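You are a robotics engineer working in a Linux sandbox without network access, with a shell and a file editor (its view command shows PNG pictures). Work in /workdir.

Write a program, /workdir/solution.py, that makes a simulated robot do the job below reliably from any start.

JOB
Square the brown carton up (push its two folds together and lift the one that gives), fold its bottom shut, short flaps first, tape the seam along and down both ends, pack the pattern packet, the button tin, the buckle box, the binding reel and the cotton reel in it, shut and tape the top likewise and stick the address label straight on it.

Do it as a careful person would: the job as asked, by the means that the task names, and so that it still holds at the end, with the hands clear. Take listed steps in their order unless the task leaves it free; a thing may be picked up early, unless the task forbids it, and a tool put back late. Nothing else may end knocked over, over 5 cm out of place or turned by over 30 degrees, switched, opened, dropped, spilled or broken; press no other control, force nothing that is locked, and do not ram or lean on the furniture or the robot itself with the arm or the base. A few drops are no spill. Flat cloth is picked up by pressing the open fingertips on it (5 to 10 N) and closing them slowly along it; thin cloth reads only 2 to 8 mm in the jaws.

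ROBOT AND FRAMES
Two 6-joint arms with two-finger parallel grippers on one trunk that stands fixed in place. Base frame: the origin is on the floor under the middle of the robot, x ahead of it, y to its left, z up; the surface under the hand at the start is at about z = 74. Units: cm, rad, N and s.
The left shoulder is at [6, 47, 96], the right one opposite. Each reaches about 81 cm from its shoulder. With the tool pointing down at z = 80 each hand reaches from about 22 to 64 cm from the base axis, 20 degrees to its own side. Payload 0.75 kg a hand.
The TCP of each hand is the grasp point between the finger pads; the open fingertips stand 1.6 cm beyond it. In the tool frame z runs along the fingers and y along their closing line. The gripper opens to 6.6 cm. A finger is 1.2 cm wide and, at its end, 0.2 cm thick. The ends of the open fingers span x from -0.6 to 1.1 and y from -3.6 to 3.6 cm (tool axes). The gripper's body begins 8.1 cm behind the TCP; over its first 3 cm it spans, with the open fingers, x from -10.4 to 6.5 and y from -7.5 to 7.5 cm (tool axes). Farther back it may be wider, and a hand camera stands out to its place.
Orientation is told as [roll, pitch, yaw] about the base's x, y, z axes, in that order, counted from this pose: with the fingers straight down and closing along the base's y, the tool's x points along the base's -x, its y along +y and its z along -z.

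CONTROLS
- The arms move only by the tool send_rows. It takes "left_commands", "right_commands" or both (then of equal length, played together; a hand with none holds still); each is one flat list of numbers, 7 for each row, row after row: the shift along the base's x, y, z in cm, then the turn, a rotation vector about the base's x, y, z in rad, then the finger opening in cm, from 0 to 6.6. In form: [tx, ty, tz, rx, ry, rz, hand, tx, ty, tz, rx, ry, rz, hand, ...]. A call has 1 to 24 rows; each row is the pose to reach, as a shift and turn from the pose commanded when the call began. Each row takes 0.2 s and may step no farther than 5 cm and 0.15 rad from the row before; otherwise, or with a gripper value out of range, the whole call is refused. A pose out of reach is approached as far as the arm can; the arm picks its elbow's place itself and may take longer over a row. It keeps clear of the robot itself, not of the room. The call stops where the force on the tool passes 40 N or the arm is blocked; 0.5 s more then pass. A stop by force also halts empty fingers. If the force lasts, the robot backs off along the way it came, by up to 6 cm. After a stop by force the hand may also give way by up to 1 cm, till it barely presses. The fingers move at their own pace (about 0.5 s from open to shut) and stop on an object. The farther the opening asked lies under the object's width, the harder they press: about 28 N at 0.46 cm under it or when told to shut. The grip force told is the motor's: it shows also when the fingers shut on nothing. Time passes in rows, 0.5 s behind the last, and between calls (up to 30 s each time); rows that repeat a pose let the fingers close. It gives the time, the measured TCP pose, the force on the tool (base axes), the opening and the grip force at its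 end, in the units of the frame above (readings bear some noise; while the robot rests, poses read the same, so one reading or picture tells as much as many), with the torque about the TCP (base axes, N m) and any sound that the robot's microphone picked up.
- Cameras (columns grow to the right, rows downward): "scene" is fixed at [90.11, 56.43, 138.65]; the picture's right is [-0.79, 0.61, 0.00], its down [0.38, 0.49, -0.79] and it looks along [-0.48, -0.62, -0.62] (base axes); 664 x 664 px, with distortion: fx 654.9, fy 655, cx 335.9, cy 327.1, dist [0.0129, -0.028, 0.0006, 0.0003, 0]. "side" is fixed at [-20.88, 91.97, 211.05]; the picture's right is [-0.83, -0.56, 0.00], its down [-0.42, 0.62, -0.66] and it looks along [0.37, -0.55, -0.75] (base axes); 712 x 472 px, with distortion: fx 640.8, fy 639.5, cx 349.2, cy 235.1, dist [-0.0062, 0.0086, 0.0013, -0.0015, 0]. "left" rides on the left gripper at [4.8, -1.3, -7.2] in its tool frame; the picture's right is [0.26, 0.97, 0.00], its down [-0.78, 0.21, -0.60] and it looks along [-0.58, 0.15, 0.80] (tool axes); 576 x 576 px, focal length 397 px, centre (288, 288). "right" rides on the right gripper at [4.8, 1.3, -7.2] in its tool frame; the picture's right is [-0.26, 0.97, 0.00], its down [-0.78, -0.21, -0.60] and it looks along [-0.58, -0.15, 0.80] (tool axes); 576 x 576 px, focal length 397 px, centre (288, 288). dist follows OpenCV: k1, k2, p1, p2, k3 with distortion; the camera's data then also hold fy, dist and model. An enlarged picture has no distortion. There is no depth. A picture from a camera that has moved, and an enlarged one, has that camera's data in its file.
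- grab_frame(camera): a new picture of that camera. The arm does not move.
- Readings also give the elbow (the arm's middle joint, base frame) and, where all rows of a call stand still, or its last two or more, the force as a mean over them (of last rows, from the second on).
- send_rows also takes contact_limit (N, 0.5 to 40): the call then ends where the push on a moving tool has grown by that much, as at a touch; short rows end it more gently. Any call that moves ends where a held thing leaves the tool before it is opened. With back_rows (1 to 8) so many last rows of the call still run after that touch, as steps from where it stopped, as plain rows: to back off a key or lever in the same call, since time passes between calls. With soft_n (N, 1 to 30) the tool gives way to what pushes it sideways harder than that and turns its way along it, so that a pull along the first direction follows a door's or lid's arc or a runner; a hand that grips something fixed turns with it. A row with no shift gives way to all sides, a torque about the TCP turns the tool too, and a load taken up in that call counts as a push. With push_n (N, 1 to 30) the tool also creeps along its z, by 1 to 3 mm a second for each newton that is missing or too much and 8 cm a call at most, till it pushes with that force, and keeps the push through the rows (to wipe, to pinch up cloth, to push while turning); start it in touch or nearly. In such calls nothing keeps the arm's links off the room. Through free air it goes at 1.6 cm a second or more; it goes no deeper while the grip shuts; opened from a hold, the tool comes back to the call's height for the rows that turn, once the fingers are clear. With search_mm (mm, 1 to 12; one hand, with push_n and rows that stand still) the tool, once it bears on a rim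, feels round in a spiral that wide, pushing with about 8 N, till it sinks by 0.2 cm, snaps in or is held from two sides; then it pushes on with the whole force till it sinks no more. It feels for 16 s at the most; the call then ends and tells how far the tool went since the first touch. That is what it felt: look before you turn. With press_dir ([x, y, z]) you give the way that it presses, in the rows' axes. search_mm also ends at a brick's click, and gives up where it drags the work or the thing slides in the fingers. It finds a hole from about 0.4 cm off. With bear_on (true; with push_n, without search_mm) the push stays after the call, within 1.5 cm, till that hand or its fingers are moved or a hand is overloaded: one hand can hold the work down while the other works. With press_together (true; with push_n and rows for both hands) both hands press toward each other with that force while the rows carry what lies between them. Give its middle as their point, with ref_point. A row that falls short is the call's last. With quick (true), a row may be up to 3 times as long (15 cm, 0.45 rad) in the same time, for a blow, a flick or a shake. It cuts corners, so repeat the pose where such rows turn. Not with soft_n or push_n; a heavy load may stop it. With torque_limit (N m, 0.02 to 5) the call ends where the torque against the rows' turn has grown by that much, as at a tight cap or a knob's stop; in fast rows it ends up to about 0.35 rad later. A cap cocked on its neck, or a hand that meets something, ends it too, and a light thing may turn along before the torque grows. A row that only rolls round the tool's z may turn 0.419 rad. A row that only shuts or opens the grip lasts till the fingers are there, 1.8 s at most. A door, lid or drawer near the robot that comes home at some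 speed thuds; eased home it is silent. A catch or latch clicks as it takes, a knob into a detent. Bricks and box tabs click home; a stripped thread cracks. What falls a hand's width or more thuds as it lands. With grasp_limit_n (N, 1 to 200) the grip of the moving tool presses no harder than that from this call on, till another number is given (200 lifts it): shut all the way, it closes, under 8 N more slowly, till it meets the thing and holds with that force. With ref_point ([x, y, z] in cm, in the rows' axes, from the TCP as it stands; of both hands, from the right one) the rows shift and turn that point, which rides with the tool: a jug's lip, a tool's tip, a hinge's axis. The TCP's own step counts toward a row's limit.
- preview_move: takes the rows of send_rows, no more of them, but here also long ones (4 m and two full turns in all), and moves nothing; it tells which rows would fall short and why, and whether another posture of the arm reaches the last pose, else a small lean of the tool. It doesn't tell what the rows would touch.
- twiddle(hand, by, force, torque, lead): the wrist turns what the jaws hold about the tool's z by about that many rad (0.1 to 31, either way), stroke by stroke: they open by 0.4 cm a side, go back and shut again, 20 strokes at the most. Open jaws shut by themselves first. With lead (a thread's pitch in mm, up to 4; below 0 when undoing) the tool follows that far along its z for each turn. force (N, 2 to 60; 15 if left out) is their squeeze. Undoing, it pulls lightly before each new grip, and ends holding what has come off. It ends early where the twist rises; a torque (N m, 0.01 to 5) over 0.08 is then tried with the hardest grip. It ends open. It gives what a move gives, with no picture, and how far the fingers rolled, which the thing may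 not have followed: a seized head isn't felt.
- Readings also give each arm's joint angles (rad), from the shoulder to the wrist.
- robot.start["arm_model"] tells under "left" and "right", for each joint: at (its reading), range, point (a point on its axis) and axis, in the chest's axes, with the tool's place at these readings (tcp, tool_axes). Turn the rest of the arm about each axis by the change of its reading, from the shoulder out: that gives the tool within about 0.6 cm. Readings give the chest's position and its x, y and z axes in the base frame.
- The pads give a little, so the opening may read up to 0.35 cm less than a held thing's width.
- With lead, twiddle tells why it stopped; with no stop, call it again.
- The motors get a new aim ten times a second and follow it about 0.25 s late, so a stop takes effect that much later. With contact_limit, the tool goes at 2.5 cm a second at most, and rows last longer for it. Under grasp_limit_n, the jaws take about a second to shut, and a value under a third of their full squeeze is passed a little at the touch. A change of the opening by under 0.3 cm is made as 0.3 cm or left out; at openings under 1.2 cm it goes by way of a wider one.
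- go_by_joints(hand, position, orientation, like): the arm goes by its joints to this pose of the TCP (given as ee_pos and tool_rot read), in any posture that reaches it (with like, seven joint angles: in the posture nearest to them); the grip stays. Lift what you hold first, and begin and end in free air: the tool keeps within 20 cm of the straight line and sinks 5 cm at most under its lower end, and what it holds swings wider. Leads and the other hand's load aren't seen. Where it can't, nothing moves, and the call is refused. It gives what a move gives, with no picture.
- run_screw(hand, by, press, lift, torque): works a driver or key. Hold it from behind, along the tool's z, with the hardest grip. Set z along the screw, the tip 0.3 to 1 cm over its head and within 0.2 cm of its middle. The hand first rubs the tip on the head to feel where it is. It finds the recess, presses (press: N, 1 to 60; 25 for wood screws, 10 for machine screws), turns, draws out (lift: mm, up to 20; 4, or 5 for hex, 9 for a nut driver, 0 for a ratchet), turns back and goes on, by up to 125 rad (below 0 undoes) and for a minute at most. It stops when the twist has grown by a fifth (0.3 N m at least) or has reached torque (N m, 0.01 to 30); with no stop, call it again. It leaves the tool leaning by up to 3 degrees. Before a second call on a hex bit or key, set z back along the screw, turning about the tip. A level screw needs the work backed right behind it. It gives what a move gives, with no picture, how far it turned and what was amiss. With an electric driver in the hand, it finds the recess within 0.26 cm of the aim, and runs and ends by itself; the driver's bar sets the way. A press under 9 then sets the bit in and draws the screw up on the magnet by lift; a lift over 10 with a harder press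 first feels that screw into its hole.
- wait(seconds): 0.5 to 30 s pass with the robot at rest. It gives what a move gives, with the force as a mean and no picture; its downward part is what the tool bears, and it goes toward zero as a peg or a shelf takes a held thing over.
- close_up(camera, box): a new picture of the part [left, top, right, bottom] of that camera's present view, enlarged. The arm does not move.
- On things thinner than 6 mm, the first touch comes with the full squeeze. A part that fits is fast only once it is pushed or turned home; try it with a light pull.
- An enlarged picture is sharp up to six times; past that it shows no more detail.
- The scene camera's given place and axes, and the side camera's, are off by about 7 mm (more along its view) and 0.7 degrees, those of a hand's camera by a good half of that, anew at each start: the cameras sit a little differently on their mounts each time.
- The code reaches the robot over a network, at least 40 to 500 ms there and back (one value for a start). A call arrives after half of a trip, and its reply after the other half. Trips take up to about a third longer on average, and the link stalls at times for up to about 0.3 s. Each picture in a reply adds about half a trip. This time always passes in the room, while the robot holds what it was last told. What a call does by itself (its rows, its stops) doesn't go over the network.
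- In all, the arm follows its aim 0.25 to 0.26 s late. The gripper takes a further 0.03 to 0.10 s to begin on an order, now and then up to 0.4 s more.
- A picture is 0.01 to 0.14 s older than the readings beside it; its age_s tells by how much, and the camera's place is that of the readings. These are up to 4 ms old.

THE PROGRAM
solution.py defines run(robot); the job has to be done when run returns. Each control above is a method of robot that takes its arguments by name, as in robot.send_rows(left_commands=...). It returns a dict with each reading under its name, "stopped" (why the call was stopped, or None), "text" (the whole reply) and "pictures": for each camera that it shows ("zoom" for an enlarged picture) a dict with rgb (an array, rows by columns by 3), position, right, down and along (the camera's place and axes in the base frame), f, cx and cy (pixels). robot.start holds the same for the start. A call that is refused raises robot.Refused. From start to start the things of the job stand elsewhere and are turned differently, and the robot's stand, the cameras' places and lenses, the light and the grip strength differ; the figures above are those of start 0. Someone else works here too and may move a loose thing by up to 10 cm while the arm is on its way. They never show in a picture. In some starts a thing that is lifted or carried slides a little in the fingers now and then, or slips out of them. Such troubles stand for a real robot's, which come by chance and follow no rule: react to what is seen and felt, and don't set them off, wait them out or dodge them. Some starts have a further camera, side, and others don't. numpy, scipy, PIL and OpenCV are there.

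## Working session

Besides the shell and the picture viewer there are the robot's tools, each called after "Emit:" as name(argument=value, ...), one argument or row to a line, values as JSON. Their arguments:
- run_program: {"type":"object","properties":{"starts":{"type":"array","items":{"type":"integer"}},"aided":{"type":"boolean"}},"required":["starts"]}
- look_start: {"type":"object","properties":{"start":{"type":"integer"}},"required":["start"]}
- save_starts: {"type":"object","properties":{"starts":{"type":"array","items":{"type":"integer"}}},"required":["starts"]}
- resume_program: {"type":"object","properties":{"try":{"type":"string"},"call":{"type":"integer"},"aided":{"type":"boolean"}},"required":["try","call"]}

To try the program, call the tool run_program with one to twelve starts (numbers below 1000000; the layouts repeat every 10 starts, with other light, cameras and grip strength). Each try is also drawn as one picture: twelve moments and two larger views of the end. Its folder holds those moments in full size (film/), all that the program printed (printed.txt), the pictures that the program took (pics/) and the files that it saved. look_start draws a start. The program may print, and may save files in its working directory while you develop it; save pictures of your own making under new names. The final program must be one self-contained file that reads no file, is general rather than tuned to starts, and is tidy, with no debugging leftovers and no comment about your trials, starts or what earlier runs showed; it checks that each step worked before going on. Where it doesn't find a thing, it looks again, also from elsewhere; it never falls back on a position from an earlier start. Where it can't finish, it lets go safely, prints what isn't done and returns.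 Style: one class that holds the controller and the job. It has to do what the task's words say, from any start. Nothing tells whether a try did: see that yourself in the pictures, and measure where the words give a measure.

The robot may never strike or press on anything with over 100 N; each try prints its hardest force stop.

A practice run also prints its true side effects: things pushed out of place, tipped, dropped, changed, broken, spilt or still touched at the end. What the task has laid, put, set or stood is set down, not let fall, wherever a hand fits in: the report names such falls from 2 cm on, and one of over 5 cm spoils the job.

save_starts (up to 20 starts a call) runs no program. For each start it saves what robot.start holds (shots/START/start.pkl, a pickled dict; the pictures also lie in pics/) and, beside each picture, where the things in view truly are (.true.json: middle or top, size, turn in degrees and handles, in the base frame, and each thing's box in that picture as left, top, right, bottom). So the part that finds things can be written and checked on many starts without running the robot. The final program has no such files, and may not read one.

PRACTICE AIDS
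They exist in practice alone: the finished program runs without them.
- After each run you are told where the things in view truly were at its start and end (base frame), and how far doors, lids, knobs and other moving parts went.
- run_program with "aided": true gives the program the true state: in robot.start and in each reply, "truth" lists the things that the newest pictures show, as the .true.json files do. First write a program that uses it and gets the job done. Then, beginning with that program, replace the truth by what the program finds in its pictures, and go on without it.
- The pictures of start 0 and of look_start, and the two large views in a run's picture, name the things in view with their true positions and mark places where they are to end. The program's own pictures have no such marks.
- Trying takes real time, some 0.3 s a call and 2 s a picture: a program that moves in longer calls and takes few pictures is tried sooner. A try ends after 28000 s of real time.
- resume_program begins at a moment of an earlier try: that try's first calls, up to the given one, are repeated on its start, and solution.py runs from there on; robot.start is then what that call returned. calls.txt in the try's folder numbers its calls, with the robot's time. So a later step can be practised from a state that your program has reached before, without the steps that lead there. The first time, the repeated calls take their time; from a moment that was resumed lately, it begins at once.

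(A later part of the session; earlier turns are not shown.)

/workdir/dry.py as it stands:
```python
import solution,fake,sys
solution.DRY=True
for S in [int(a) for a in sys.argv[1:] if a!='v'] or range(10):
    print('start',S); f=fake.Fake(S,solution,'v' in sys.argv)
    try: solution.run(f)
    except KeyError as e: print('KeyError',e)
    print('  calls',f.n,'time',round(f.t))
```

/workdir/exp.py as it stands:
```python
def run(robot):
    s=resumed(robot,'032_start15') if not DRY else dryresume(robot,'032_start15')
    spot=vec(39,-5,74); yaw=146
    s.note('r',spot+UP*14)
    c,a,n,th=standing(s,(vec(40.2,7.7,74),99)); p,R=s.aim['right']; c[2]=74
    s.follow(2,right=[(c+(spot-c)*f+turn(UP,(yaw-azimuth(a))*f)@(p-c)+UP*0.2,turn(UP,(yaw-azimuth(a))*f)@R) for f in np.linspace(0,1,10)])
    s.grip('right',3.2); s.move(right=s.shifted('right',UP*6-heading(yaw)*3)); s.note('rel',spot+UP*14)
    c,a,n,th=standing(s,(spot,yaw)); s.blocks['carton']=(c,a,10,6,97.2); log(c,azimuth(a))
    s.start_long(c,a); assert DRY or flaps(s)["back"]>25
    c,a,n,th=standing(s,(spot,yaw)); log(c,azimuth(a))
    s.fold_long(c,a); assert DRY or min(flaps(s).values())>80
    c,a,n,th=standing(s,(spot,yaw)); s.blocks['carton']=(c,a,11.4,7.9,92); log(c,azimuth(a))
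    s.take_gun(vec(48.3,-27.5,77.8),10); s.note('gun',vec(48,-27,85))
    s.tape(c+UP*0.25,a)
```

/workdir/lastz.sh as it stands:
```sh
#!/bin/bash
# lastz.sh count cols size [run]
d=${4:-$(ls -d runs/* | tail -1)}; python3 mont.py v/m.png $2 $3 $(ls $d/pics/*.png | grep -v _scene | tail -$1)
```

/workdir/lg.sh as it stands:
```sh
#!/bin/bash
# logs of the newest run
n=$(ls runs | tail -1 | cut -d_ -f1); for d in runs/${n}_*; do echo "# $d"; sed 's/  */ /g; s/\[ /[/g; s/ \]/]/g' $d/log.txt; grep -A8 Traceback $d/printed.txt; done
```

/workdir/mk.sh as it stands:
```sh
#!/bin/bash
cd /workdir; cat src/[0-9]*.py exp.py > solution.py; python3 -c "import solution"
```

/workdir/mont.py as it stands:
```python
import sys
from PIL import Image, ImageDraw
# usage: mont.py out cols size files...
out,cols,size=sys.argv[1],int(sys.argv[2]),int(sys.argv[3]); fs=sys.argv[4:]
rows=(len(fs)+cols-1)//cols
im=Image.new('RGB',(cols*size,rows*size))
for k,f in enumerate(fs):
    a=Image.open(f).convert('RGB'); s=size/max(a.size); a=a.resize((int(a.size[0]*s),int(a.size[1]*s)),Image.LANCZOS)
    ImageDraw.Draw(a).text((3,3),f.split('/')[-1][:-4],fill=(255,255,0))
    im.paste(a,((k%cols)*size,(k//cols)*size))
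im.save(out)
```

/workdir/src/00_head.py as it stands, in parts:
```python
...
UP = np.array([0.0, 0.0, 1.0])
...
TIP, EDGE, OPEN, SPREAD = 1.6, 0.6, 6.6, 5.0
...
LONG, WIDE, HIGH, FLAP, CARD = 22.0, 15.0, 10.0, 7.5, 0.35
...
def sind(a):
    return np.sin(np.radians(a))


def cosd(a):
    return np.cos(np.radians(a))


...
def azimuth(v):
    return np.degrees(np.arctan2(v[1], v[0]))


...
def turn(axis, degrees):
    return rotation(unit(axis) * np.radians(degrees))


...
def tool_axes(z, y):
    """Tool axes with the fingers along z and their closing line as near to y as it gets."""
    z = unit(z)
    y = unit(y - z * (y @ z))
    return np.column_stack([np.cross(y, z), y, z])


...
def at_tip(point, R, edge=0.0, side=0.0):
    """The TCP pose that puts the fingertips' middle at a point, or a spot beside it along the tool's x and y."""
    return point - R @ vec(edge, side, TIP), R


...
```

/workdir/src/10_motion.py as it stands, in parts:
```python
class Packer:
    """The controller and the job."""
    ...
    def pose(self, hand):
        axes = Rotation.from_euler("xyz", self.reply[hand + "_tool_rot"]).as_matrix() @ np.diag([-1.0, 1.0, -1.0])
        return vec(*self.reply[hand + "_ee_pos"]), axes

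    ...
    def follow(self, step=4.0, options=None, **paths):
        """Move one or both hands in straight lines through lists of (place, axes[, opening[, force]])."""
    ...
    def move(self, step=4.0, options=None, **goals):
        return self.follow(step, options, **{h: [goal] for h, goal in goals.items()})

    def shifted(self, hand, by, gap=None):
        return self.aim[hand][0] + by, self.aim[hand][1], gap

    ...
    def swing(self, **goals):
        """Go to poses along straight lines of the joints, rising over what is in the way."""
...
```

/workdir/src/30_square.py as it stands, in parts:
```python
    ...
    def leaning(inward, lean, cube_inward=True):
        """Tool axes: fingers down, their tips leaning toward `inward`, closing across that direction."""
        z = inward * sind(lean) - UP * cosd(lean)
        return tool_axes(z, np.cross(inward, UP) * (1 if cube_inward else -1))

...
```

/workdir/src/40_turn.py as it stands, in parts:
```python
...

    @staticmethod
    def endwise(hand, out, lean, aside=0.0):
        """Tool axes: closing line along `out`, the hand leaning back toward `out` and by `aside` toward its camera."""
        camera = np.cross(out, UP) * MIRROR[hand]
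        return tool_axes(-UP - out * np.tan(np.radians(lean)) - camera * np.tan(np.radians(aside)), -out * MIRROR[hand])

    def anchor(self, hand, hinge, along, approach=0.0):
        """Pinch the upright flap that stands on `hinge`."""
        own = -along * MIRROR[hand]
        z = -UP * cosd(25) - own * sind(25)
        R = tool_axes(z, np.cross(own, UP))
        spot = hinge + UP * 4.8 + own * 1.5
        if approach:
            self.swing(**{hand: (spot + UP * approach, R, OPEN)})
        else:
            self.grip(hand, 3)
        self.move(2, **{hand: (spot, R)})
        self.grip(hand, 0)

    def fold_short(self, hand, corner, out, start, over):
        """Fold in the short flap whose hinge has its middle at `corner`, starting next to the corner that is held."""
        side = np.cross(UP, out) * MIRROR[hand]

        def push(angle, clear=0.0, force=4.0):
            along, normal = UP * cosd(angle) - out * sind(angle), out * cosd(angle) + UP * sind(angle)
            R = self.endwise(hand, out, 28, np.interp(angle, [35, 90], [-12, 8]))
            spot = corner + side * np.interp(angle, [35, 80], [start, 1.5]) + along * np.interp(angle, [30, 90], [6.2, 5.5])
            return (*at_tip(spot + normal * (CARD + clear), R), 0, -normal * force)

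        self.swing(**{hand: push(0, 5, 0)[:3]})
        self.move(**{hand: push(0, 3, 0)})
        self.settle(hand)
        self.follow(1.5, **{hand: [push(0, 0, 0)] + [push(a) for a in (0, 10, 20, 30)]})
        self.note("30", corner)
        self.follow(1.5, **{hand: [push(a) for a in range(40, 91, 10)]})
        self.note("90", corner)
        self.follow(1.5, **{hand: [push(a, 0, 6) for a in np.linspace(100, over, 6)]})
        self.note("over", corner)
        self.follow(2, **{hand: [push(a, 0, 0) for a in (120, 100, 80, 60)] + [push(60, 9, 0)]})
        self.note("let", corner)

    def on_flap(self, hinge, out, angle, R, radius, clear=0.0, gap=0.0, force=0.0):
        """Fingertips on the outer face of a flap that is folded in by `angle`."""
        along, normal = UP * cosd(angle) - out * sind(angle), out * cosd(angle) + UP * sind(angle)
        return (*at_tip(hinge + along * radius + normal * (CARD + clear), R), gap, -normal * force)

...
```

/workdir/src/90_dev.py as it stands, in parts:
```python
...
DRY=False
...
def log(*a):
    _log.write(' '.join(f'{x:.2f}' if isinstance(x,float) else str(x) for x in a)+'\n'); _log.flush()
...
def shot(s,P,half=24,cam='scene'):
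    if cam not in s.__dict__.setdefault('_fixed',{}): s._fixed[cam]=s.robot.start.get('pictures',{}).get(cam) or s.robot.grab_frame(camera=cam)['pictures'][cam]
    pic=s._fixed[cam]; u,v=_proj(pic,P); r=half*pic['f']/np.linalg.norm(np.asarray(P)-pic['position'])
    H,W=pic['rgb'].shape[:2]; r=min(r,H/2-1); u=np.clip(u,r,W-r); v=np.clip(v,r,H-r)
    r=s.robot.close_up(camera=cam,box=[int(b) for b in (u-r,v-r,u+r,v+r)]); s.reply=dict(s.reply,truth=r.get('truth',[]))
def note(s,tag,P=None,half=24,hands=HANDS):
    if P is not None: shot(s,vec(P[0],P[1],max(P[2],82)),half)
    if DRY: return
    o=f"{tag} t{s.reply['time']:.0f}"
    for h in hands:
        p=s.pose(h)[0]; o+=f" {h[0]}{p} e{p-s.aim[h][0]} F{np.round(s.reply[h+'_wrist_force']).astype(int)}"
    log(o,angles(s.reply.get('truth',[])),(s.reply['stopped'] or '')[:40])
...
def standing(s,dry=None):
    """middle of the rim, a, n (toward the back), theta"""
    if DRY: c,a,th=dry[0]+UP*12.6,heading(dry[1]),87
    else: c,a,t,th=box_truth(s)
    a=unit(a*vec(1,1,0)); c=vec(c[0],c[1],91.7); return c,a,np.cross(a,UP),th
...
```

View /workdir/v/m.png

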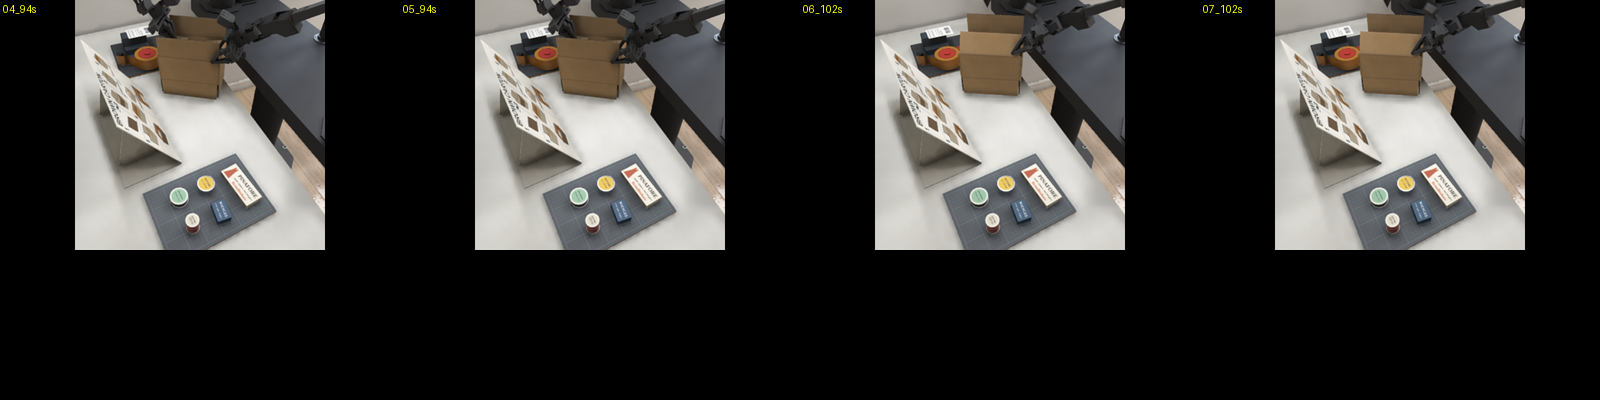

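```bash
cd /workdir && python3 - <<'E'
p='src/40_turn.py'; s=open(p).read()
a=s.index('    @staticmethod\n    def astride')
s=s[:a]+'''    @staticmethod
    def astride(rim, along, angle, radius, gap, out=0.0, force=np.zeros(3), inward=0.0):
        """The left hand astride the far long flap from its left end, with the flap folded in by `angle`."""
        across, roll = np.cross(along, UP), turn(along, -angle)
        R = roll @ tool_axes(-along * sind(62) - UP * cosd(62), across)
        spot = rim + across * (WIDE + CARD) / 2 + along * (7.8 + out) + roll @ (UP * radius - across * inward)
        return (*at_tip(spot, R), gap, force)

    def start_long(self, rim, along):
        """Hold both short flaps flat and fold the far long flap half over them; the left hand keeps it there."""
        across = np.cross(along, UP)

        def press(height, force=0.0):
            R = tool_axes(along * sind(34) - UP * cosd(34), -across)
            return (*at_tip(rim - along * 6.5 - across * 2.5 + UP * height, R), 0, -UP * force)

        def astride(*args):
            return self.astride(rim, along, *args)

        self.swing(right=press(8)[:3], left=astride(0, 6, OPEN, 7)[:3])
        self.move(2, right=press(4), left=astride(0, 4, OPEN))
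        self.follow(1.2, right=[press(4), press(3), press(-0.3, 5)], left=[astride(0, 4, 3.2), astride(0, 3, 3.2), astride(0, 0.2, 3.2, 0, -UP * 7)])
        self.note("flat", rim, 18)
        self.follow(1.5, left=[astride(a, radius, gap, 0, -UP * 7, a / 110) for a, radius, gap in ((12, 0.5, 2.8), (24, 0.8, 2.4), (36, 1.1, 2), (48, 1.4, 1.6))])
        self.note("48", rim, 18)
        self.follow(1.5, left=[astride(48, 1.7, 0, 0, -UP * 5)] * 2 + [astride(a, 1.7, 0, 0, -UP * 5) for a in (55, 62, 69)])
        self.note("69", rim, 18)
        self.follow(right=[press(3), press(8.5)])

    def fold_long(self, rim, along):
        """Fold both long flaps flat; the left hand stays on them, a finger on each."""
        across = np.cross(along, UP)
        R = tool_axes(-along * sind(35) - UP * cosd(35), across)

        def near(angle, clear=0.0, force=3.0):
            return self.on_flap(rim - across * WIDE / 2 - along * 1, -across, angle, self.leaning(across, 20, cube_inward=False),
                                np.interp(angle, [40, 90], [6, 4.6]), clear, force=force)

        def far(angle, clear=0.0, force=3.0):
            return self.on_flap(rim + across * WIDE / 2 + along * 5, across, angle, R, np.interp(angle, [40, 90], [6, 5.2]), clear, force=force)

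        p, axes, gap, _ = near(0, 3, 0)
        self.swing(right=(p + UP * 3, axes, gap))
        self.move(right=(p, axes))
        held = self.aim["left"]
        for steps in ([(0, 0), (0, 2), (15, 3), (30, 4)], [(45, 5), (60, 5), (75, 5), (90, 5), (90, 8)]):
            self.follow(1.2, right=[near(a, 0, f) for a, f in steps], left=[(*held, 0, -UP * 5 - across * f * cosd(a)) for a, f in steps])
            self.note("near", rim, 18)
        self.follow(1.5, left=[self.astride(rim, along, *step) for step in ((60, 2, 0), (40, 2, 0), (40, 2.5, 2), (35, 4, 2, 7))])
        self.note("off", rim, 18)
        p, axes, gap, _ = far(15, 3, 0)
        self.follow(left=[(p + along * 9 + UP * 2, axes, 0), (p, axes)])
        self.follow(1.2, left=[far(a) for a in (20, 30, 45)] + [far(a, 0, 5) for a in (60, 75, 90)] + [far(90, 0, 9)])
        self.note("far90", rim, 18)
        p, _, _, force = far(90, 0, 9)
        tip = p + R[:, 2] * TIP
        self.follow(1.0, left=[(*at_tip(tip, turn(along, roll) @ R, 0, gap / 2), gap, force * more)
                               for roll, gap, more in ((14, 0, 1), (14, 1.5, 1), (14, 3, 1), (14, 4.6, 1), (7, 4.6, 1.2), (0, 4.6, 1.4))])
        self.move(right=self.shifted("right", UP * 6 - across * 8))
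        self.note("held", rim, 18)
'''
open(p,'w').write(s)
E
./mk.sh && python3 dry.py 15
```

```text
start 15
  call 4 start_long:460  r: w59.6 room0.24 q4 1.76 jump0.05 q=[0.56, 0.81, 0.55, 0.59, 1.96, -1.81]
  call 9 start_long:468  r: w59.8 room0.22 q4 1.74 jump0.15 q=[0.56, 0.82, 0.52, 0.6, 1.98, -1.8]
  call 19 take_gun:511  r: w41.2 room0.74 q4 0.27 jump0.10 q=[0.55, 0.09, 2.37, -1.83, 0.27, -1.04]
  call 24 take_gun:516  r: w29.8 room0.53 q4 0.27 jump0.20 q=[0.55, -0.05, 2.31, -1.3, 0.28, -1.58]
  calls 45 time 105
```

Emit:
resume_program(
  try="032_start15",
  call=54,
  aided=true,
)

```text
start 15: the program crashed; ended at 123 s after 29 calls; force stops 0; side effects: kit carton front bottom is still touched; picture: runs/046_start15/film.png
truly, at the start (base frame, cm): brown carton middle [37.2, 15.5, 74.2], turned -90.0 degrees; pattern packet middle [43.7, 44.4, 75.9], turned 98.0 degrees; brown carton inside top [32.7, 15.5, 81.8], turned -90.0 degrees; button tin middle [53.2, 40.4, 76.1], turned 94.0 degrees; buckle box middle [52.6, 49.4, 76.0], turned 86.0 degrees; binding reel middle [61.7, 41.0, 76.0], turned 94.0 degrees; cotton reel middle [61.2, 50.0, 77.4], turned 94.0 degrees; address label middle [51.3, -39.7, 82.4], turned -91.0 degrees; brown carton back wall middle [37.1, 0.5, 75.1], turned to 178.0 degrees (shut 90.0, open 0.0); brown carton back bottom flap middle [28.2, 0.5, 75.1], turned to 0.0 degrees (shut 90.0, open 0.0); brown carton back top flap middle [46.0, 0.4, 75.1], turned to 0.0 degrees (shut 90.0, open 0.0); brown carton front bottom flap middle [28.3, 15.5, 74.2], turned to 0.0 degrees (shut 90.0, open 0.0); brown carton left wall middle [37.2, 19.0, 74.8], turned to 2.0 degrees (shut 90.0, open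 0.0); brown carton front top flap middle [46.1, 15.4, 74.2], turned to 0.0 degrees (shut 90.0, open 0.0); brown carton left bottom flap middle [28.7, 19.0, 74.8], turned to 0.0 degrees (shut 90.0, open 0.0); brown carton left top flap middle [45.7, 18.9, 74.8], turned to 0.0 degrees (shut 90.0, open 0.0)
truly, at the end (base frame, cm): brown carton middle [30.9, -8.8, 86.8], turned -19.0 degrees; pattern packet middle [43.7, 44.4, 75.9], turned 98.0 degrees; button tin middle [53.2, 40.4, 76.1], turned 94.0 degrees; buckle box middle [52.6, 49.4, 76.0], turned 86.0 degrees; binding reel middle [61.7, 41.0, 76.0], turned 94.0 degrees; cotton reel middle [61.2, 50.0, 77.4], turned 94.0 degrees; address label middle [51.3, -39.7, 82.4], turned -91.0 degrees; brown carton front bottom flap middle [30.2, -9.7, 95.6], turned to -3.4 degrees (shut 90.0, open 0.0); brown carton left bottom flap middle [25.9, 0.4, 92.8], turned to 77.8 degrees (shut 90.0, open 0.0); brown carton right bottom flap middle [40.0, -4.4, 93.4], turned to 77.2 degrees (shut 90.0, open 0.0); brown carton back bottom flap middle [34.9, 4.2, 97.0], turned to 12.8 degrees (shut 90.0, open 0.0); brown carton back wall middle [35.7, 5.7, 88.4], turned to 90.0 degrees (shut 90.0, open 0.0); brown carton left wall middle [22.7, 2.1, 87.2], turned to 90.0 degrees (shut 90.0, open 0.0); brown carton right wall middle [43.9, -5.1, 88.0], turned to 90.0 degrees (shut 90.0, open 0.0); brown carton front top flap middle [31.5, -8.1, 78.0], turned to -0.2 degrees (shut 90.0, open 0.0); brown carton left top flap middle [23.3, 2.8, 78.7], turned to 0.0 degrees (shut 90.0, open 0.0)
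truly, parts that move: brown carton back wall turns from 90 (shut) to 0 (open) degrees: 178 at the start, 90 to 178 on the way, 90 at the end; brown carton back bottom flap turns from 90 (shut) to 0 (open) degrees: 0 at the start, -1.4 to 53.2 on the way, 12.8 at the end; brown carton back top flap turns from 90 (shut) to 0 (open) degrees: 0 at the start, -1.3 to 0 on the way, -1.3 at the end; brown carton front bottom flap turns from 90 (shut) to 0 (open) degrees: 0 at the start, -3.4 to 12 on the way, -3.4 at the end; brown carton left wall turns from 90 (shut) to 0 (open) degrees: 2 at the start, 2 to 90 on the way, 90 at the end; brown carton front top flap turns from 90 (shut) to 0 (open) degrees: 0 at the start, -9.6 to 3.1 on the way, -0.2 at the end; brown carton left bottom flap turns from 90 (shut) to 0 (open) degrees: 0 at the start, 0 to 107.1 on the way, 77.8 at the end; brown carton left top flap turns from 90 (shut) to 0 (open) degrees: 0 at the start, 0 to 0 on the way, 0 at the end
Traceback (most recent call last):
  File "solution.py", line 668, in run
    s.fold_long(c,a); assert DRY or min(flaps(s).values())>80
                             ^^^^^^^^^^^^^^^^^^^^^^^^^^^^^^^^
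AssertionError
```

```bash
cd /workdir && ./lg.sh | cut -c1-200 | grep -v '^  File\|Traceback'; ./lastz.sh 20 5 330
```

```text
# runs/046_start15
r t82 l[36. 18.7 103.7] e[-0.1 -0.1 -0.1] F[0 -1 -4] r[32.9 5. 96.3] e[0.3 -0.1 -0.2] F[2 0 4] th=88 B[f1 b-1 l79 r66] T[f3] C=[32.6, 6.5, 86.6] y-81 t90 
rel t88 l[36.1 18.7 103.9] e[0. -0.1 0.1] F[1 -1 -3] r[37.9 -14. 102.6] e[-0. -0.2 -0.1] F[-10 -6 -4] th=87 B[f0 b-1 l68 r66] T[f1] C=[33.9, -11.4, 86.6] y-33 t90 
[38.3 -5.3 91.7] 146.62
flat t95 l[34.9 6.4 92.2] e[0. 0.2 -0.5] F[2 -1 6] r[43.1 -11.5 92.4] e[0. -0.1 -0.3] F[2 3 6] th=88 B[f-0 b-0 l107 r97] T[r-0] C=[33.8, -11.9, 86.6] y-32 t90 
48 t98 l[34.4 5.4 93.] e[0.6 0.7 0.2] F[-2 11 12] r[43.2 -11.8 92.3] e[0.1 -0.4 -0.4] F[-1 0 6] th=87 B[f-0 b27 l96 r97] T[r-0] C=[33.8, -12.9, 86.6] y-29 t90 
69 t99 l[33.5 4.4 93.] e[-0.1 0.1 0.4] F[-3 8 13] r[43. -11.5 92.3] e[-0.2 -0.1 -0.4] F[-2 0 6] th=87 B[f-0 b49 l84 r124] T[r-0] C=[33.3, -13.7, 87.8] y-31 t88 
[37.6 -7.5 91.7] 148.41
near t107 l[34.4 5.3 92.5] e[0.8 1. -0.] F[0 10 7] r[35.7 -13.3 98.1] e[0.1 -0.7 -0.5] F[-10 -15 -1] th=88 B[f12 b52 l86 r89] T[l0] C=[35.1, -13.0, 88.1] y-29 t90 
near t110 l[36.1 6.9 92.4] e[2.5 2.5 -0.1] F[4 9 10] r[37.6 -11.8 94.4] e[0.9 -0.8 0.9] F[-3 -8 24] th=87 B[f4 b53 l90 r89] T[f-10] C=[38.0, -11.2, 88.0] y-24 t90 
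off t113 l[26.6 5.4 95.6] e[0.2 0.2 -0.] F[1 -7 -4] r[36.4 -11.4 92.3] e[-0.3 -0.4 -1.3] F[1 1 3] th=88 B[f1 b28 l80 r88] T[f1 l0] C=[34.6, -9.3, 86.6] y1 t90 
far90 t119 l[33.3 -2.9 93.9] e[-0.5 -0.4 0.5] F[-1 3 20] r[36.4 -11.5 92.2] e[-0.3 -0.6 -1.4] F[0 -3 4] th=90 B[f-1 b13 l78 r77] T[f0] C=[31.2, -7.9, 86.6] y-21 t90 
held t123 l[32.1 -5.1 93.6] e[-0.4 -0.7 0.2] F[-2 5 19] r[32.5 -17.8 99.5] e[0. -0. -0.] F[5 5 2] th=90 B[f-3 b13 l78 r77] T[f-0] C=[30.9, -8.8, 86.8] y-19 t84 
    s.fold_long(c,a); assert DRY or min(flaps(s).values())>80
                             ^^^^^^^^^^^^^^^^^^^^^^^^^^^^^^^^
AssertionError
```

View /workdir/v/m.png

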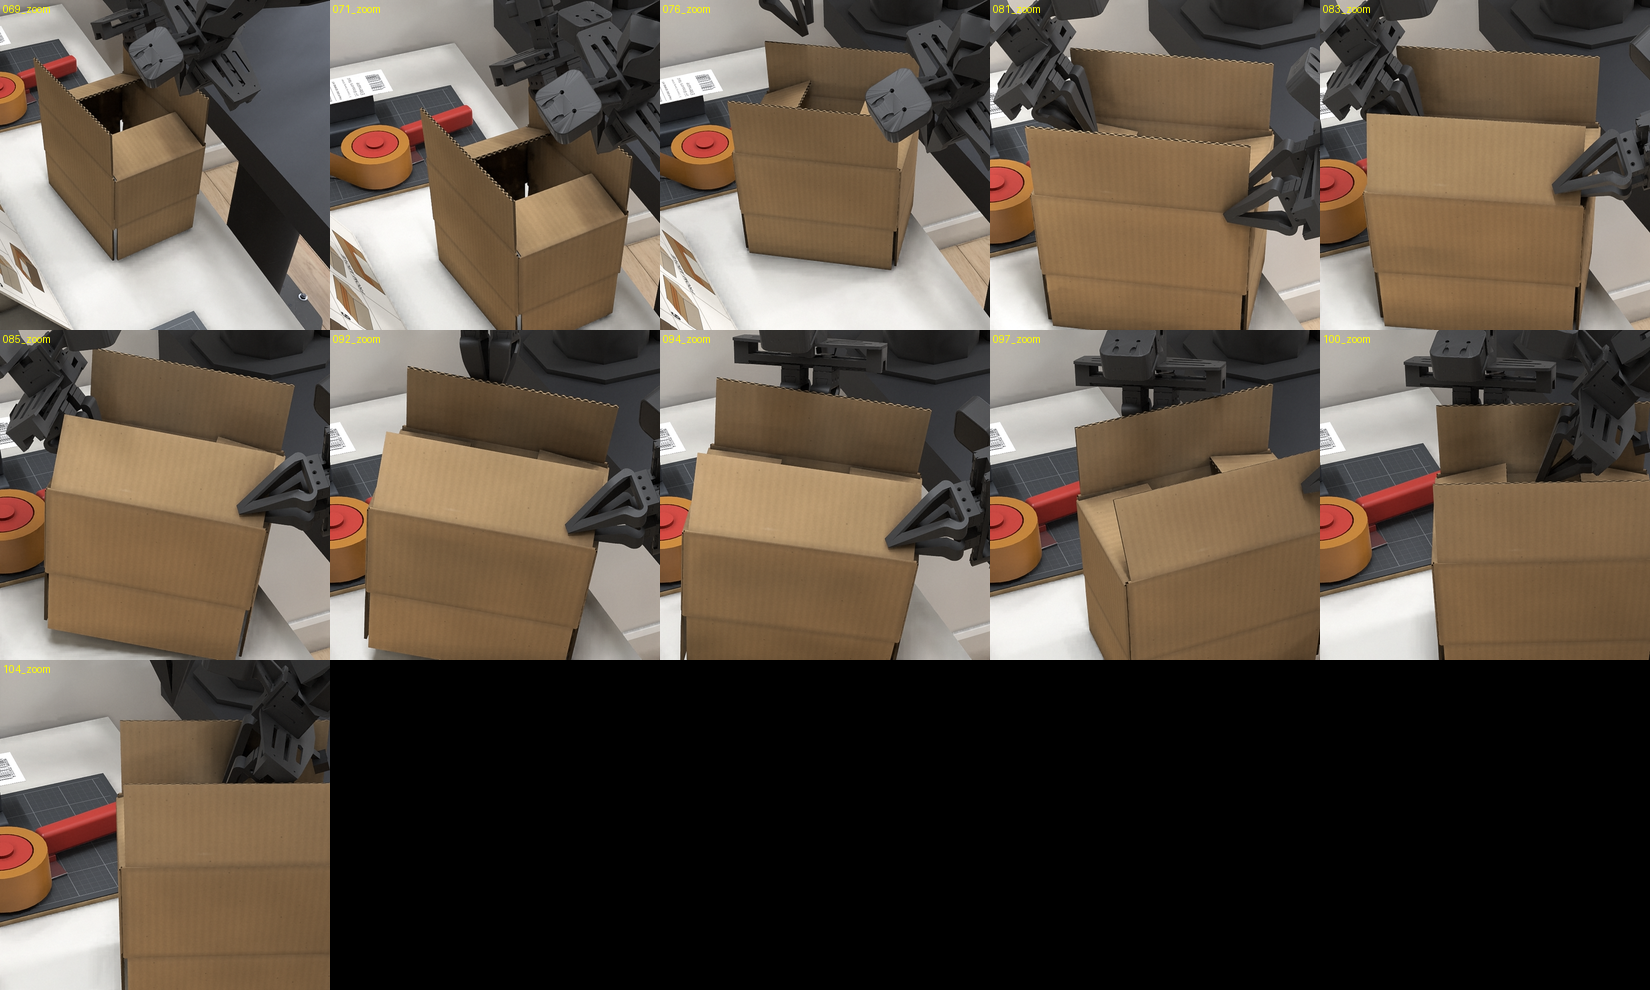

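```bash
cd /workdir && python3 - <<'E'
p='src/40_turn.py'; s=open(p).read()
a=s.index('    @staticmethod\n    def astride')
s=s[:a]+'''    def fold_long(self, rim, along):
        """Hold the short flaps flat and fold the long ones over them; the left hand stays on those, a finger on each."""
        across = np.cross(along, UP)
        hinge = rim + across * (WIDE + CARD) / 2 + along * 7.5
        seam = along

        def astride(angle, radius, gap, down=0.0, out=0.0):
            roll = turn(seam, -angle)
            R = roll @ tool_axes(-seam * sind(48) - UP * cosd(48), np.cross(seam, UP))
            return (*at_tip(hinge + seam * out + roll @ UP * radius, R), gap, -UP * down)

        def press(height, force=0.0):
            R = tool_axes(along * sind(34) - UP * cosd(34), -across)
            return (*at_tip(rim - along * 6.5 - across * 2.5 + UP * height, R), 0, -UP * force)

        def near(angle, clear=0.0, force=0.0):
            R = turn(along, -10) @ tool_axes(along * sind(33) - UP * cosd(33), -across)
            return self.on_flap(rim - across * WIDE / 2 + along * 0.5, -across, angle, R, np.interp(angle, [50, 90], [6, 5.3]), clear, force=force)

        def far(angle, clear=0.0, force=0.0):
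            R = tool_axes(-along * sind(40) - UP * cosd(40), across)
            return self.on_flap(rim + across * WIDE / 2 + along * 6, across, angle, R, np.interp(angle, [50, 90], [6, 5.3]), clear, force=force)

        self.swing(right=press(8)[:3], left=astride(0, 7, OPEN, 0, 7)[:3])
        self.move(2, right=press(4), left=astride(0, 4, OPEN))
        self.follow(1.2, right=[press(4), press(3), press(-0.3, 5)], left=[astride(0, 4, 3.2), astride(0, 3, 3.2), astride(0, 0, 3.2, 6)])
        self.follow(1.5, left=[astride(a, a / 27, 3.2, 6) for a in (11, 22, 33)] + [astride(33, 1.6, gap, 4) for gap in (1.5, 0, 0)]
                    + [astride(a, 1.6, 0, 4) for a in (41, 49)])
        self.note("49", rim, 18)
        self.follow(right=[press(3), press(8.5)])
        rim, along = self.rim(rim, along)
        across = np.cross(along, UP)
        p, R, gap, _ = near(0, 3)
        self.follow(right=[(p + UP * 3, R, gap), (p, R), near(0)])
        more = 0.0
        for angles in ((0, 10, 20), (30, 40, 50), (62, 76, 90)):
            forces = [np.interp(a, [0, 15, 90], [3, 6, 10]) + more for a in angles]
            self.follow(1.2, right=[near(a, 0, f) for a, f in zip(angles, forces)],
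                        left=[(*astride(49, 1.6, 0)[:3], -UP * 4 - across * f * cosd(a)) for a, f in zip(angles, forces)])
            more = np.clip(more + 1.5 * (self.pose("left")[0] - self.aim["left"][0] + self.aim["right"][0] - self.pose("right")[0]) @ across, 0, 6)
            self.note(f"near {more:.1f}", rim, 18)
        self.follow(1.5, left=[astride(46, 2, 0), astride(33, 2, 0), astride(33, 2.5, 2), astride(30, 5, 2, 0, 7)])
        self.note("off", rim, 18)
        p, R, gap, _ = far(10, 3)
        self.follow(left=[(p + along * 7 + UP * 2, R, 0), (p, R)])
        angles = (15, 30, 45, 60, 75, 90)
        forces = np.interp(angles, [15, 45, 90], [1, 5, 11])
        self.follow(1.2, left=[far(a, 0, f) for a, f in zip(angles, forces)],
                    right=[(*near(90)[:3], -UP * 14 + across * f * cosd(a) / 2) for a, f in zip(angles, forces)])
        self.note("far90", rim, 18)
        p, R, _, force = far(90, 0, 11)
        tip = p + R[:, 2] * TIP
        self.follow(1.0, left=[(*at_tip(tip, turn(along, roll) @ R, 0, gap / 2), gap, force * more)
                               for roll, gap, more in ((14, 0, 1), (14, 1.5, 1), (14, 3, 1), (14, 4.6, 1), (7, 4.6, 1.1), (0, 4.6, 1.3))])
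        self.move(right=self.shifted("right", UP * 6 - along * 6 - across * 6))
        self.note("held", rim, 18)
'''
open(p,'w').write(s)
E
cat >> src/90_dev.py <<'E'
def rim(s,c,a):
    if DRY: return c,a
    shot(s,c,18); c,a=standing(s)[:2]; log('rim',c,azimuth(a)); return c,a
Packer.rim=rim
E
sed -i '/s.start_long/,+1d' exp.py; ./mk.sh && python3 dry.py 15
```

```text
start 15
  call 4 fold_long:464  r: w59.6 room0.24 q4 1.77 jump0.07 q=[0.56, 0.81, 0.55, 0.59, 1.96, -1.81]
  call 8 fold_long:470  r: w59.8 room0.22 q4 1.74 jump0.15 q=[0.56, 0.82, 0.52, 0.6, 1.98, -1.8]
  call 9 fold_long:474  r: w55.7 room0.45 q4 1.40 jump0.49 q=[0.64, 0.33, 1.44, 0.61, 1.43, -2.08]
  call 18 take_gun:507  r: w50.2 room0.72 q4 0.27 jump0.16 q=[0.55, 0.07, 2.37, -1.83, 0.27, -1.02]
  call 23 take_gun:512  r: w29.8 room0.52 q4 0.26 jump0.21 q=[0.55, -0.05, 2.31, -1.3, 0.27, -1.59]
  calls 44 time 99
```

Emit:
resume_program(
  try="032_start15",
  call=54,
  aided=true,
)

```text
start 15: the program ran to its end; ended at 180 s after 70 calls; force stops 0; side effects: tape gun is still touched; picture: runs/047_start15/film.png
truly, at the start (base frame, cm): brown carton middle [37.2, 15.5, 74.2], turned -90.0 degrees; pattern packet middle [43.7, 44.4, 75.9], turned 98.0 degrees; brown carton inside top [32.7, 15.5, 81.8], turned -90.0 degrees; button tin middle [53.2, 40.4, 76.1], turned 94.0 degrees; buckle box middle [52.6, 49.4, 76.0], turned 86.0 degrees; binding reel middle [61.7, 41.0, 76.0], turned 94.0 degrees; cotton reel middle [61.2, 50.0, 77.4], turned 94.0 degrees; address label middle [51.3, -39.7, 82.4], turned -91.0 degrees; brown carton back wall middle [37.1, 0.5, 75.1], turned to 178.0 degrees (shut 90.0, open 0.0); brown carton back bottom flap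 middle [28.2, 0.5, 75.1], turned to 0.0 degrees (shut 90.0, open 0.0); brown carton back top flap middle [46.0, 0.4, 75.1], turned to 0.0 degrees (shut 90.0, open 0.0); brown carton front bottom flap middle [28.3, 15.5, 74.2], turned to 0.0 degrees (shut 90.0, open 0.0); brown carton left wall middle [37.2, 19.0, 74.8], turned to 2.0 degrees (shut 90.0, open 0.0); brown carton front top flap middle [46.1, 15.4, 74.2], turned to 0.0 degrees (shut 90.0, open 0.0); brown carton left bottom flap middle [28.7, 19.0, 74.8], turned to 0.0 degrees (shut 90.0, open 0.0); brown carton left top flap middle [45.7, 18.9, 74.8], turned to 0.0 degrees (shut 90.0, open 0.0)
truly, at the end (base frame, cm): brown carton middle [29.2, -3.3, 86.6], turned 4.0 degrees; pattern packet middle [43.7, 44.4, 75.9], turned 98.0 degrees; brown carton inside top [28.6, 4.3, 91.1], turned 4.0 degrees; button tin middle [53.2, 40.4, 76.1], turned 94.0 degrees; buckle box middle [52.6, 49.4, 76.0], turned 86.0 degrees; binding reel middle [61.7, 41.0, 76.0], turned 94.0 degrees; cotton reel middle [61.2, 50.0, 77.4], turned 94.0 degrees; address label middle [51.3, -39.7, 82.4], turned -91.0 degrees; brown carton right bottom flap middle [36.3, 5.0, 91.3], turned to 89.7 degrees (shut 90.0, open 0.0); brown carton right wall middle [40.1, 5.2, 86.6], turned to 87.4 degrees (shut 90.0, open 0.0); red tape gun middle [26.8, -1.5, 108.5], turned -27.0 degrees; brown carton front bottom flap middle [28.9, 0.5, 91.7], turned to 90.0 degrees (shut 90.0, open 0.0); brown carton back bottom flap middle [29.0, 8.2, 91.7], turned to 89.9 degrees (shut 90.0, open 0.0); brown carton right top flap middle [40.1, 5.1, 78.2], turned to 0.1 degrees (shut 90.0, open 0.0); brown carton back wall middle [28.7, 12.0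, 86.6], turned to 92.6 degrees (shut 90.0, open 0.0); brown carton left bottom flap middle [21.6, 3.7, 91.3], turned to 89.7 degrees (shut 90.0, open 0.0)
truly, parts that move: brown carton back wall turns from 90 (shut) to 0 (open) degrees: 178 at the start, 87.6 to 178 on the way, 92.6 at the end; brown carton back bottom flap turns from 90 (shut) to 0 (open) degrees: 0 at the start, -1.4 to 90.3 on the way, 89.9 at the end; brown carton back top flap turns from 90 (shut) to 0 (open) degrees: 0 at the start, 0 to 0.5 on the way, 0.5 at the end; brown carton front bottom flap turns from 90 (shut) to 0 (open) degrees: 0 at the start, -0.2 to 90.4 on the way, 90 at the end; brown carton left wall turns from 90 (shut) to 0 (open) degrees: 2 at the start, 2 to 92.4 on the way, 92.4 at the end; brown carton front top flap turns from 90 (shut) to 0 (open) degrees: 0 at the start, 0 to 4.1 on the way, 4.1 at the end; brown carton left bottom flap turns from 90 (shut) to 0 (open) degrees: 0 at the start, 0 to 98.8 on the way, 89.7 at the end; brown carton left top flap turns from 90 (shut) to 0 (open) degrees: 0 at the start, 0 to 0 on the way, 0 at the end
```

```bash
cd /workdir && ./lg.sh | cut -c1-200 | grep -v '^  File\|Traceback'; ./lastz.sh 20 5 330
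```

```text
# runs/047_start15
r t82 l[36. 18.7 103.7] e[-0.1 -0.1 -0.1] F[0 -1 -4] r[32.9 5. 96.3] e[0.3 -0.1 -0.2] F[2 0 4] th=88 B[f1 b-1 l79 r66] T[f3] C=[32.6, 6.5, 86.6] y-81 t90 
rel t88 l[36.1 18.7 103.9] e[0. -0.1 0.1] F[1 -2 -4] r[38. -14.1 102.6] e[0.1 -0.3 -0.1] F[-9 -5 -4] th=87 B[f0 b-1 l68 r66] T[f1] C=[33.8, -11.5, 86.6] y-33 t90 
[38.3 -5.3 91.7] 146.52
49 t98 l[34.4 4.8 93.] e[0.2 0.5 -0.5] F[0 7 2] r[43.2 -11.7 92.3] e[0.1 -0.3 -0.4] F[0 0 4] th=88 B[f-0 b40 l86 r100] T[r-0] C=[34.3, -13.0, 86.6] y-28 t88 
rim [38.1 -6.5 91.7] 150.97
near 0.8 t102 l[34.1 4.7 92.8] e[-0.1 0.4 -0.7] F[1 14 0] r[35.6 -12.3 98.7] e[0.2 -0.3 -0.1] F[-10 -12 0] th=89 B[f22 b43 l87 r87] T[l0] C=[34.5, -13.2, 86.7] y-28 t88 
near 1.3 t104 l[34.1 4.5 92.8] e[-0.1 0.2 -0.7] F[1 7 2] r[36.8 -9.9 96.6] e[0.1 -0.2 -0.5] F[-8 -11 1] th=89 B[f56 b44 l88 r87] T[l0] C=[34.4, -13.3, 86.6] y-28 t88 
near 1.4 t106 l[34.1 4.4 92.7] e[-0.1 0.2 -0.8] F[0 1 -2] r[37.4 -8.9 93.2] e[0.2 -0.1 -0.2] F[2 -1 18] th=89 B[f90 b44 l90 r90] T[l0] C=[34.3, -13.5, 86.6] y-28 t89 
off t109 l[27.9 7.3 96.9] e[0.1 0. -0.1] F[2 -8 -3] r[37.4 -8.8 93.1] e[0.2 -0. -0.3] F[4 0 18] th=89 B[f90 b22 l90 r90] T[f4] C=[34.3, -13.5, 86.6] y-28 t90 
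far90 t114 l[32.8 -1.1 93.] e[-0.2 0.1 -0.2] F[-3 3 20] r[37.4 -8.9 93.] e[0.2 -0.1 -0.3] F[1 -1 23] th=89 B[f90 b90 l90 r90] T[l0] C=[34.2, -13.6, 86.6] y-28 t90 
held t118 l[31.4 -3.8 93.] e[-0.4 -0.6 -0.3] F[-6 10 22] r[39.6 -17.3 99.2] e[0. -0.3 -0.1] F[0 0 -3] th=89 B[f90 b90 l90 r90] T[l0] C=[33.9, -14.2, 86.5] y-28 t90 
[37.6 -7.5 91.7] 152.45
gun t128 l[31.4 -3.9 93.] e[-0.5 -0.7 -0.3] F[-6 7 23] r[43.4 -29.8 91.9] e[-0.1 0.3 0.1] F[0 0 -7] th=89 B[f90 b90 l90 r90] T[l0] C=[33.9, -14.3, 86.5] y-28 t90 
 roller [-14.7 0.1 2.1] miss [0. 0. 0.] F [20. 7. 4.] th=89 B[f90 b90 l90 r90] T[l0] C=[33.9, -14.3, 86.5] y-28 t90
 !! heard:rip
 roller [-12.4 0. -5.2] miss [0.1 0. 0.] F [18. 2. -2.] th=89 B[f90 b90 l90 r90] T[l0] C=[33.9, -14.4, 86.5] y-28 t90
 !! heard:rip
 roller [-12.2 -0.1 -4.] miss [0.3 0. 0.] F [5. -3. -10.] th=89 B[f90 b90 l90 r90] T[l0] C=[33.9, -14.4, 86.5] y-28 t90
 !! heard:rip, rip
 roller [-12.3 -1.4 -1.5] miss [0.3 0. -1.2] F [16. 3. -0.] th=89 B[f90 b90 l90 r90] T[l0] C=[33.9, -14.5, 86.5] y-28 t89
 !! heard:rip
 roller [-11.4 -1.8 -2.3] miss [0.3 0. -2.4] F [18. 3. -1.] th=89 B[f90 b90 l90 r90] T[l0] C=[33.8, -14.5, 86.5] y-28 t89
 roller [-10.4 -2.2 -2.9] miss [0.3 0. -3.6] F [22. -1. -0.] th=89 B[f90 b90 l90 r90] T[l0] C=[33.7, -14.5, 86.5] y-28 t89
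 roller [-2.2 -1.6 -3.2] miss [0.3 0. -4.4] F [12. -7. -2.] th=92 B[f90 b90 l90 r90] T[r0] C=[28.2, -8.1, 86.6] y-16 t90
 !! stopped in row 9 (right hand): the arm was blocked; the commanded pose is now the measured heard:snap
 roller [-2.6 -1.7 -3.1] miss [0.3 0. -4.4] F [2. 7. -1.] th=92 B[f90 b90 l90 r90] T[r0] C=[28.2, -8.1, 86.6] y-16 t90
 !! stopped in row 12 (right hand): the arm was blocked; the commanded pose is now the measure
 roller [-2.3 -2. -2.2] miss [0.3 0. -4.4] F [2. 9. -1.] th=92 B[f90 b90 l90 r90] T[r0] C=[28.2, -8.0, 86.6] y-15 t90
 !! stopped in row 16 (right hand): the arm was blocked; the commanded pose is now the measure
 roller [-1.5 -0. -2.1] miss [0.3 -0. -4.4] F [2. 3. 0.] th=88 B[f90 b90 l90 r90] T[r0] C=[28.5, -7.0, 86.6] y-10 t90
 roller [3.6 0.6 -5.8] miss [0.3 -0. -4.4] F [14. 1. 8.] th=89 B[f90 b90 l90 r90] T[r0] C=[28.7, -5.0, 86.6] y0 t90
 roller [4.9 1. -6.3] miss [0.3 -0. -4.4] F [11. -0. 8.] th=88 B[f90 b90 l90 r90] T[r0] C=[28.7, -4.6, 86.6] y2 t90
 !! stopped in row 4 (right hand): the arm was blocked; the commanded pose is now the measured
 roller [1.9 1.1 -6.3] miss [0.3 -0. -4.4] F [7. 1. 6.] th=87 B[f90 b90 l90 r90] T[r0] C=[28.7, -4.5, 86.6] y3 t90
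 roller [12.3 -0. 3.5] miss [0.3 -0. -4.4] F [0. -4. -10.] th=87 B[f90 b90 l90 r90] T[r0] C=[29.2, -3.3, 86.6] y4 t90
```

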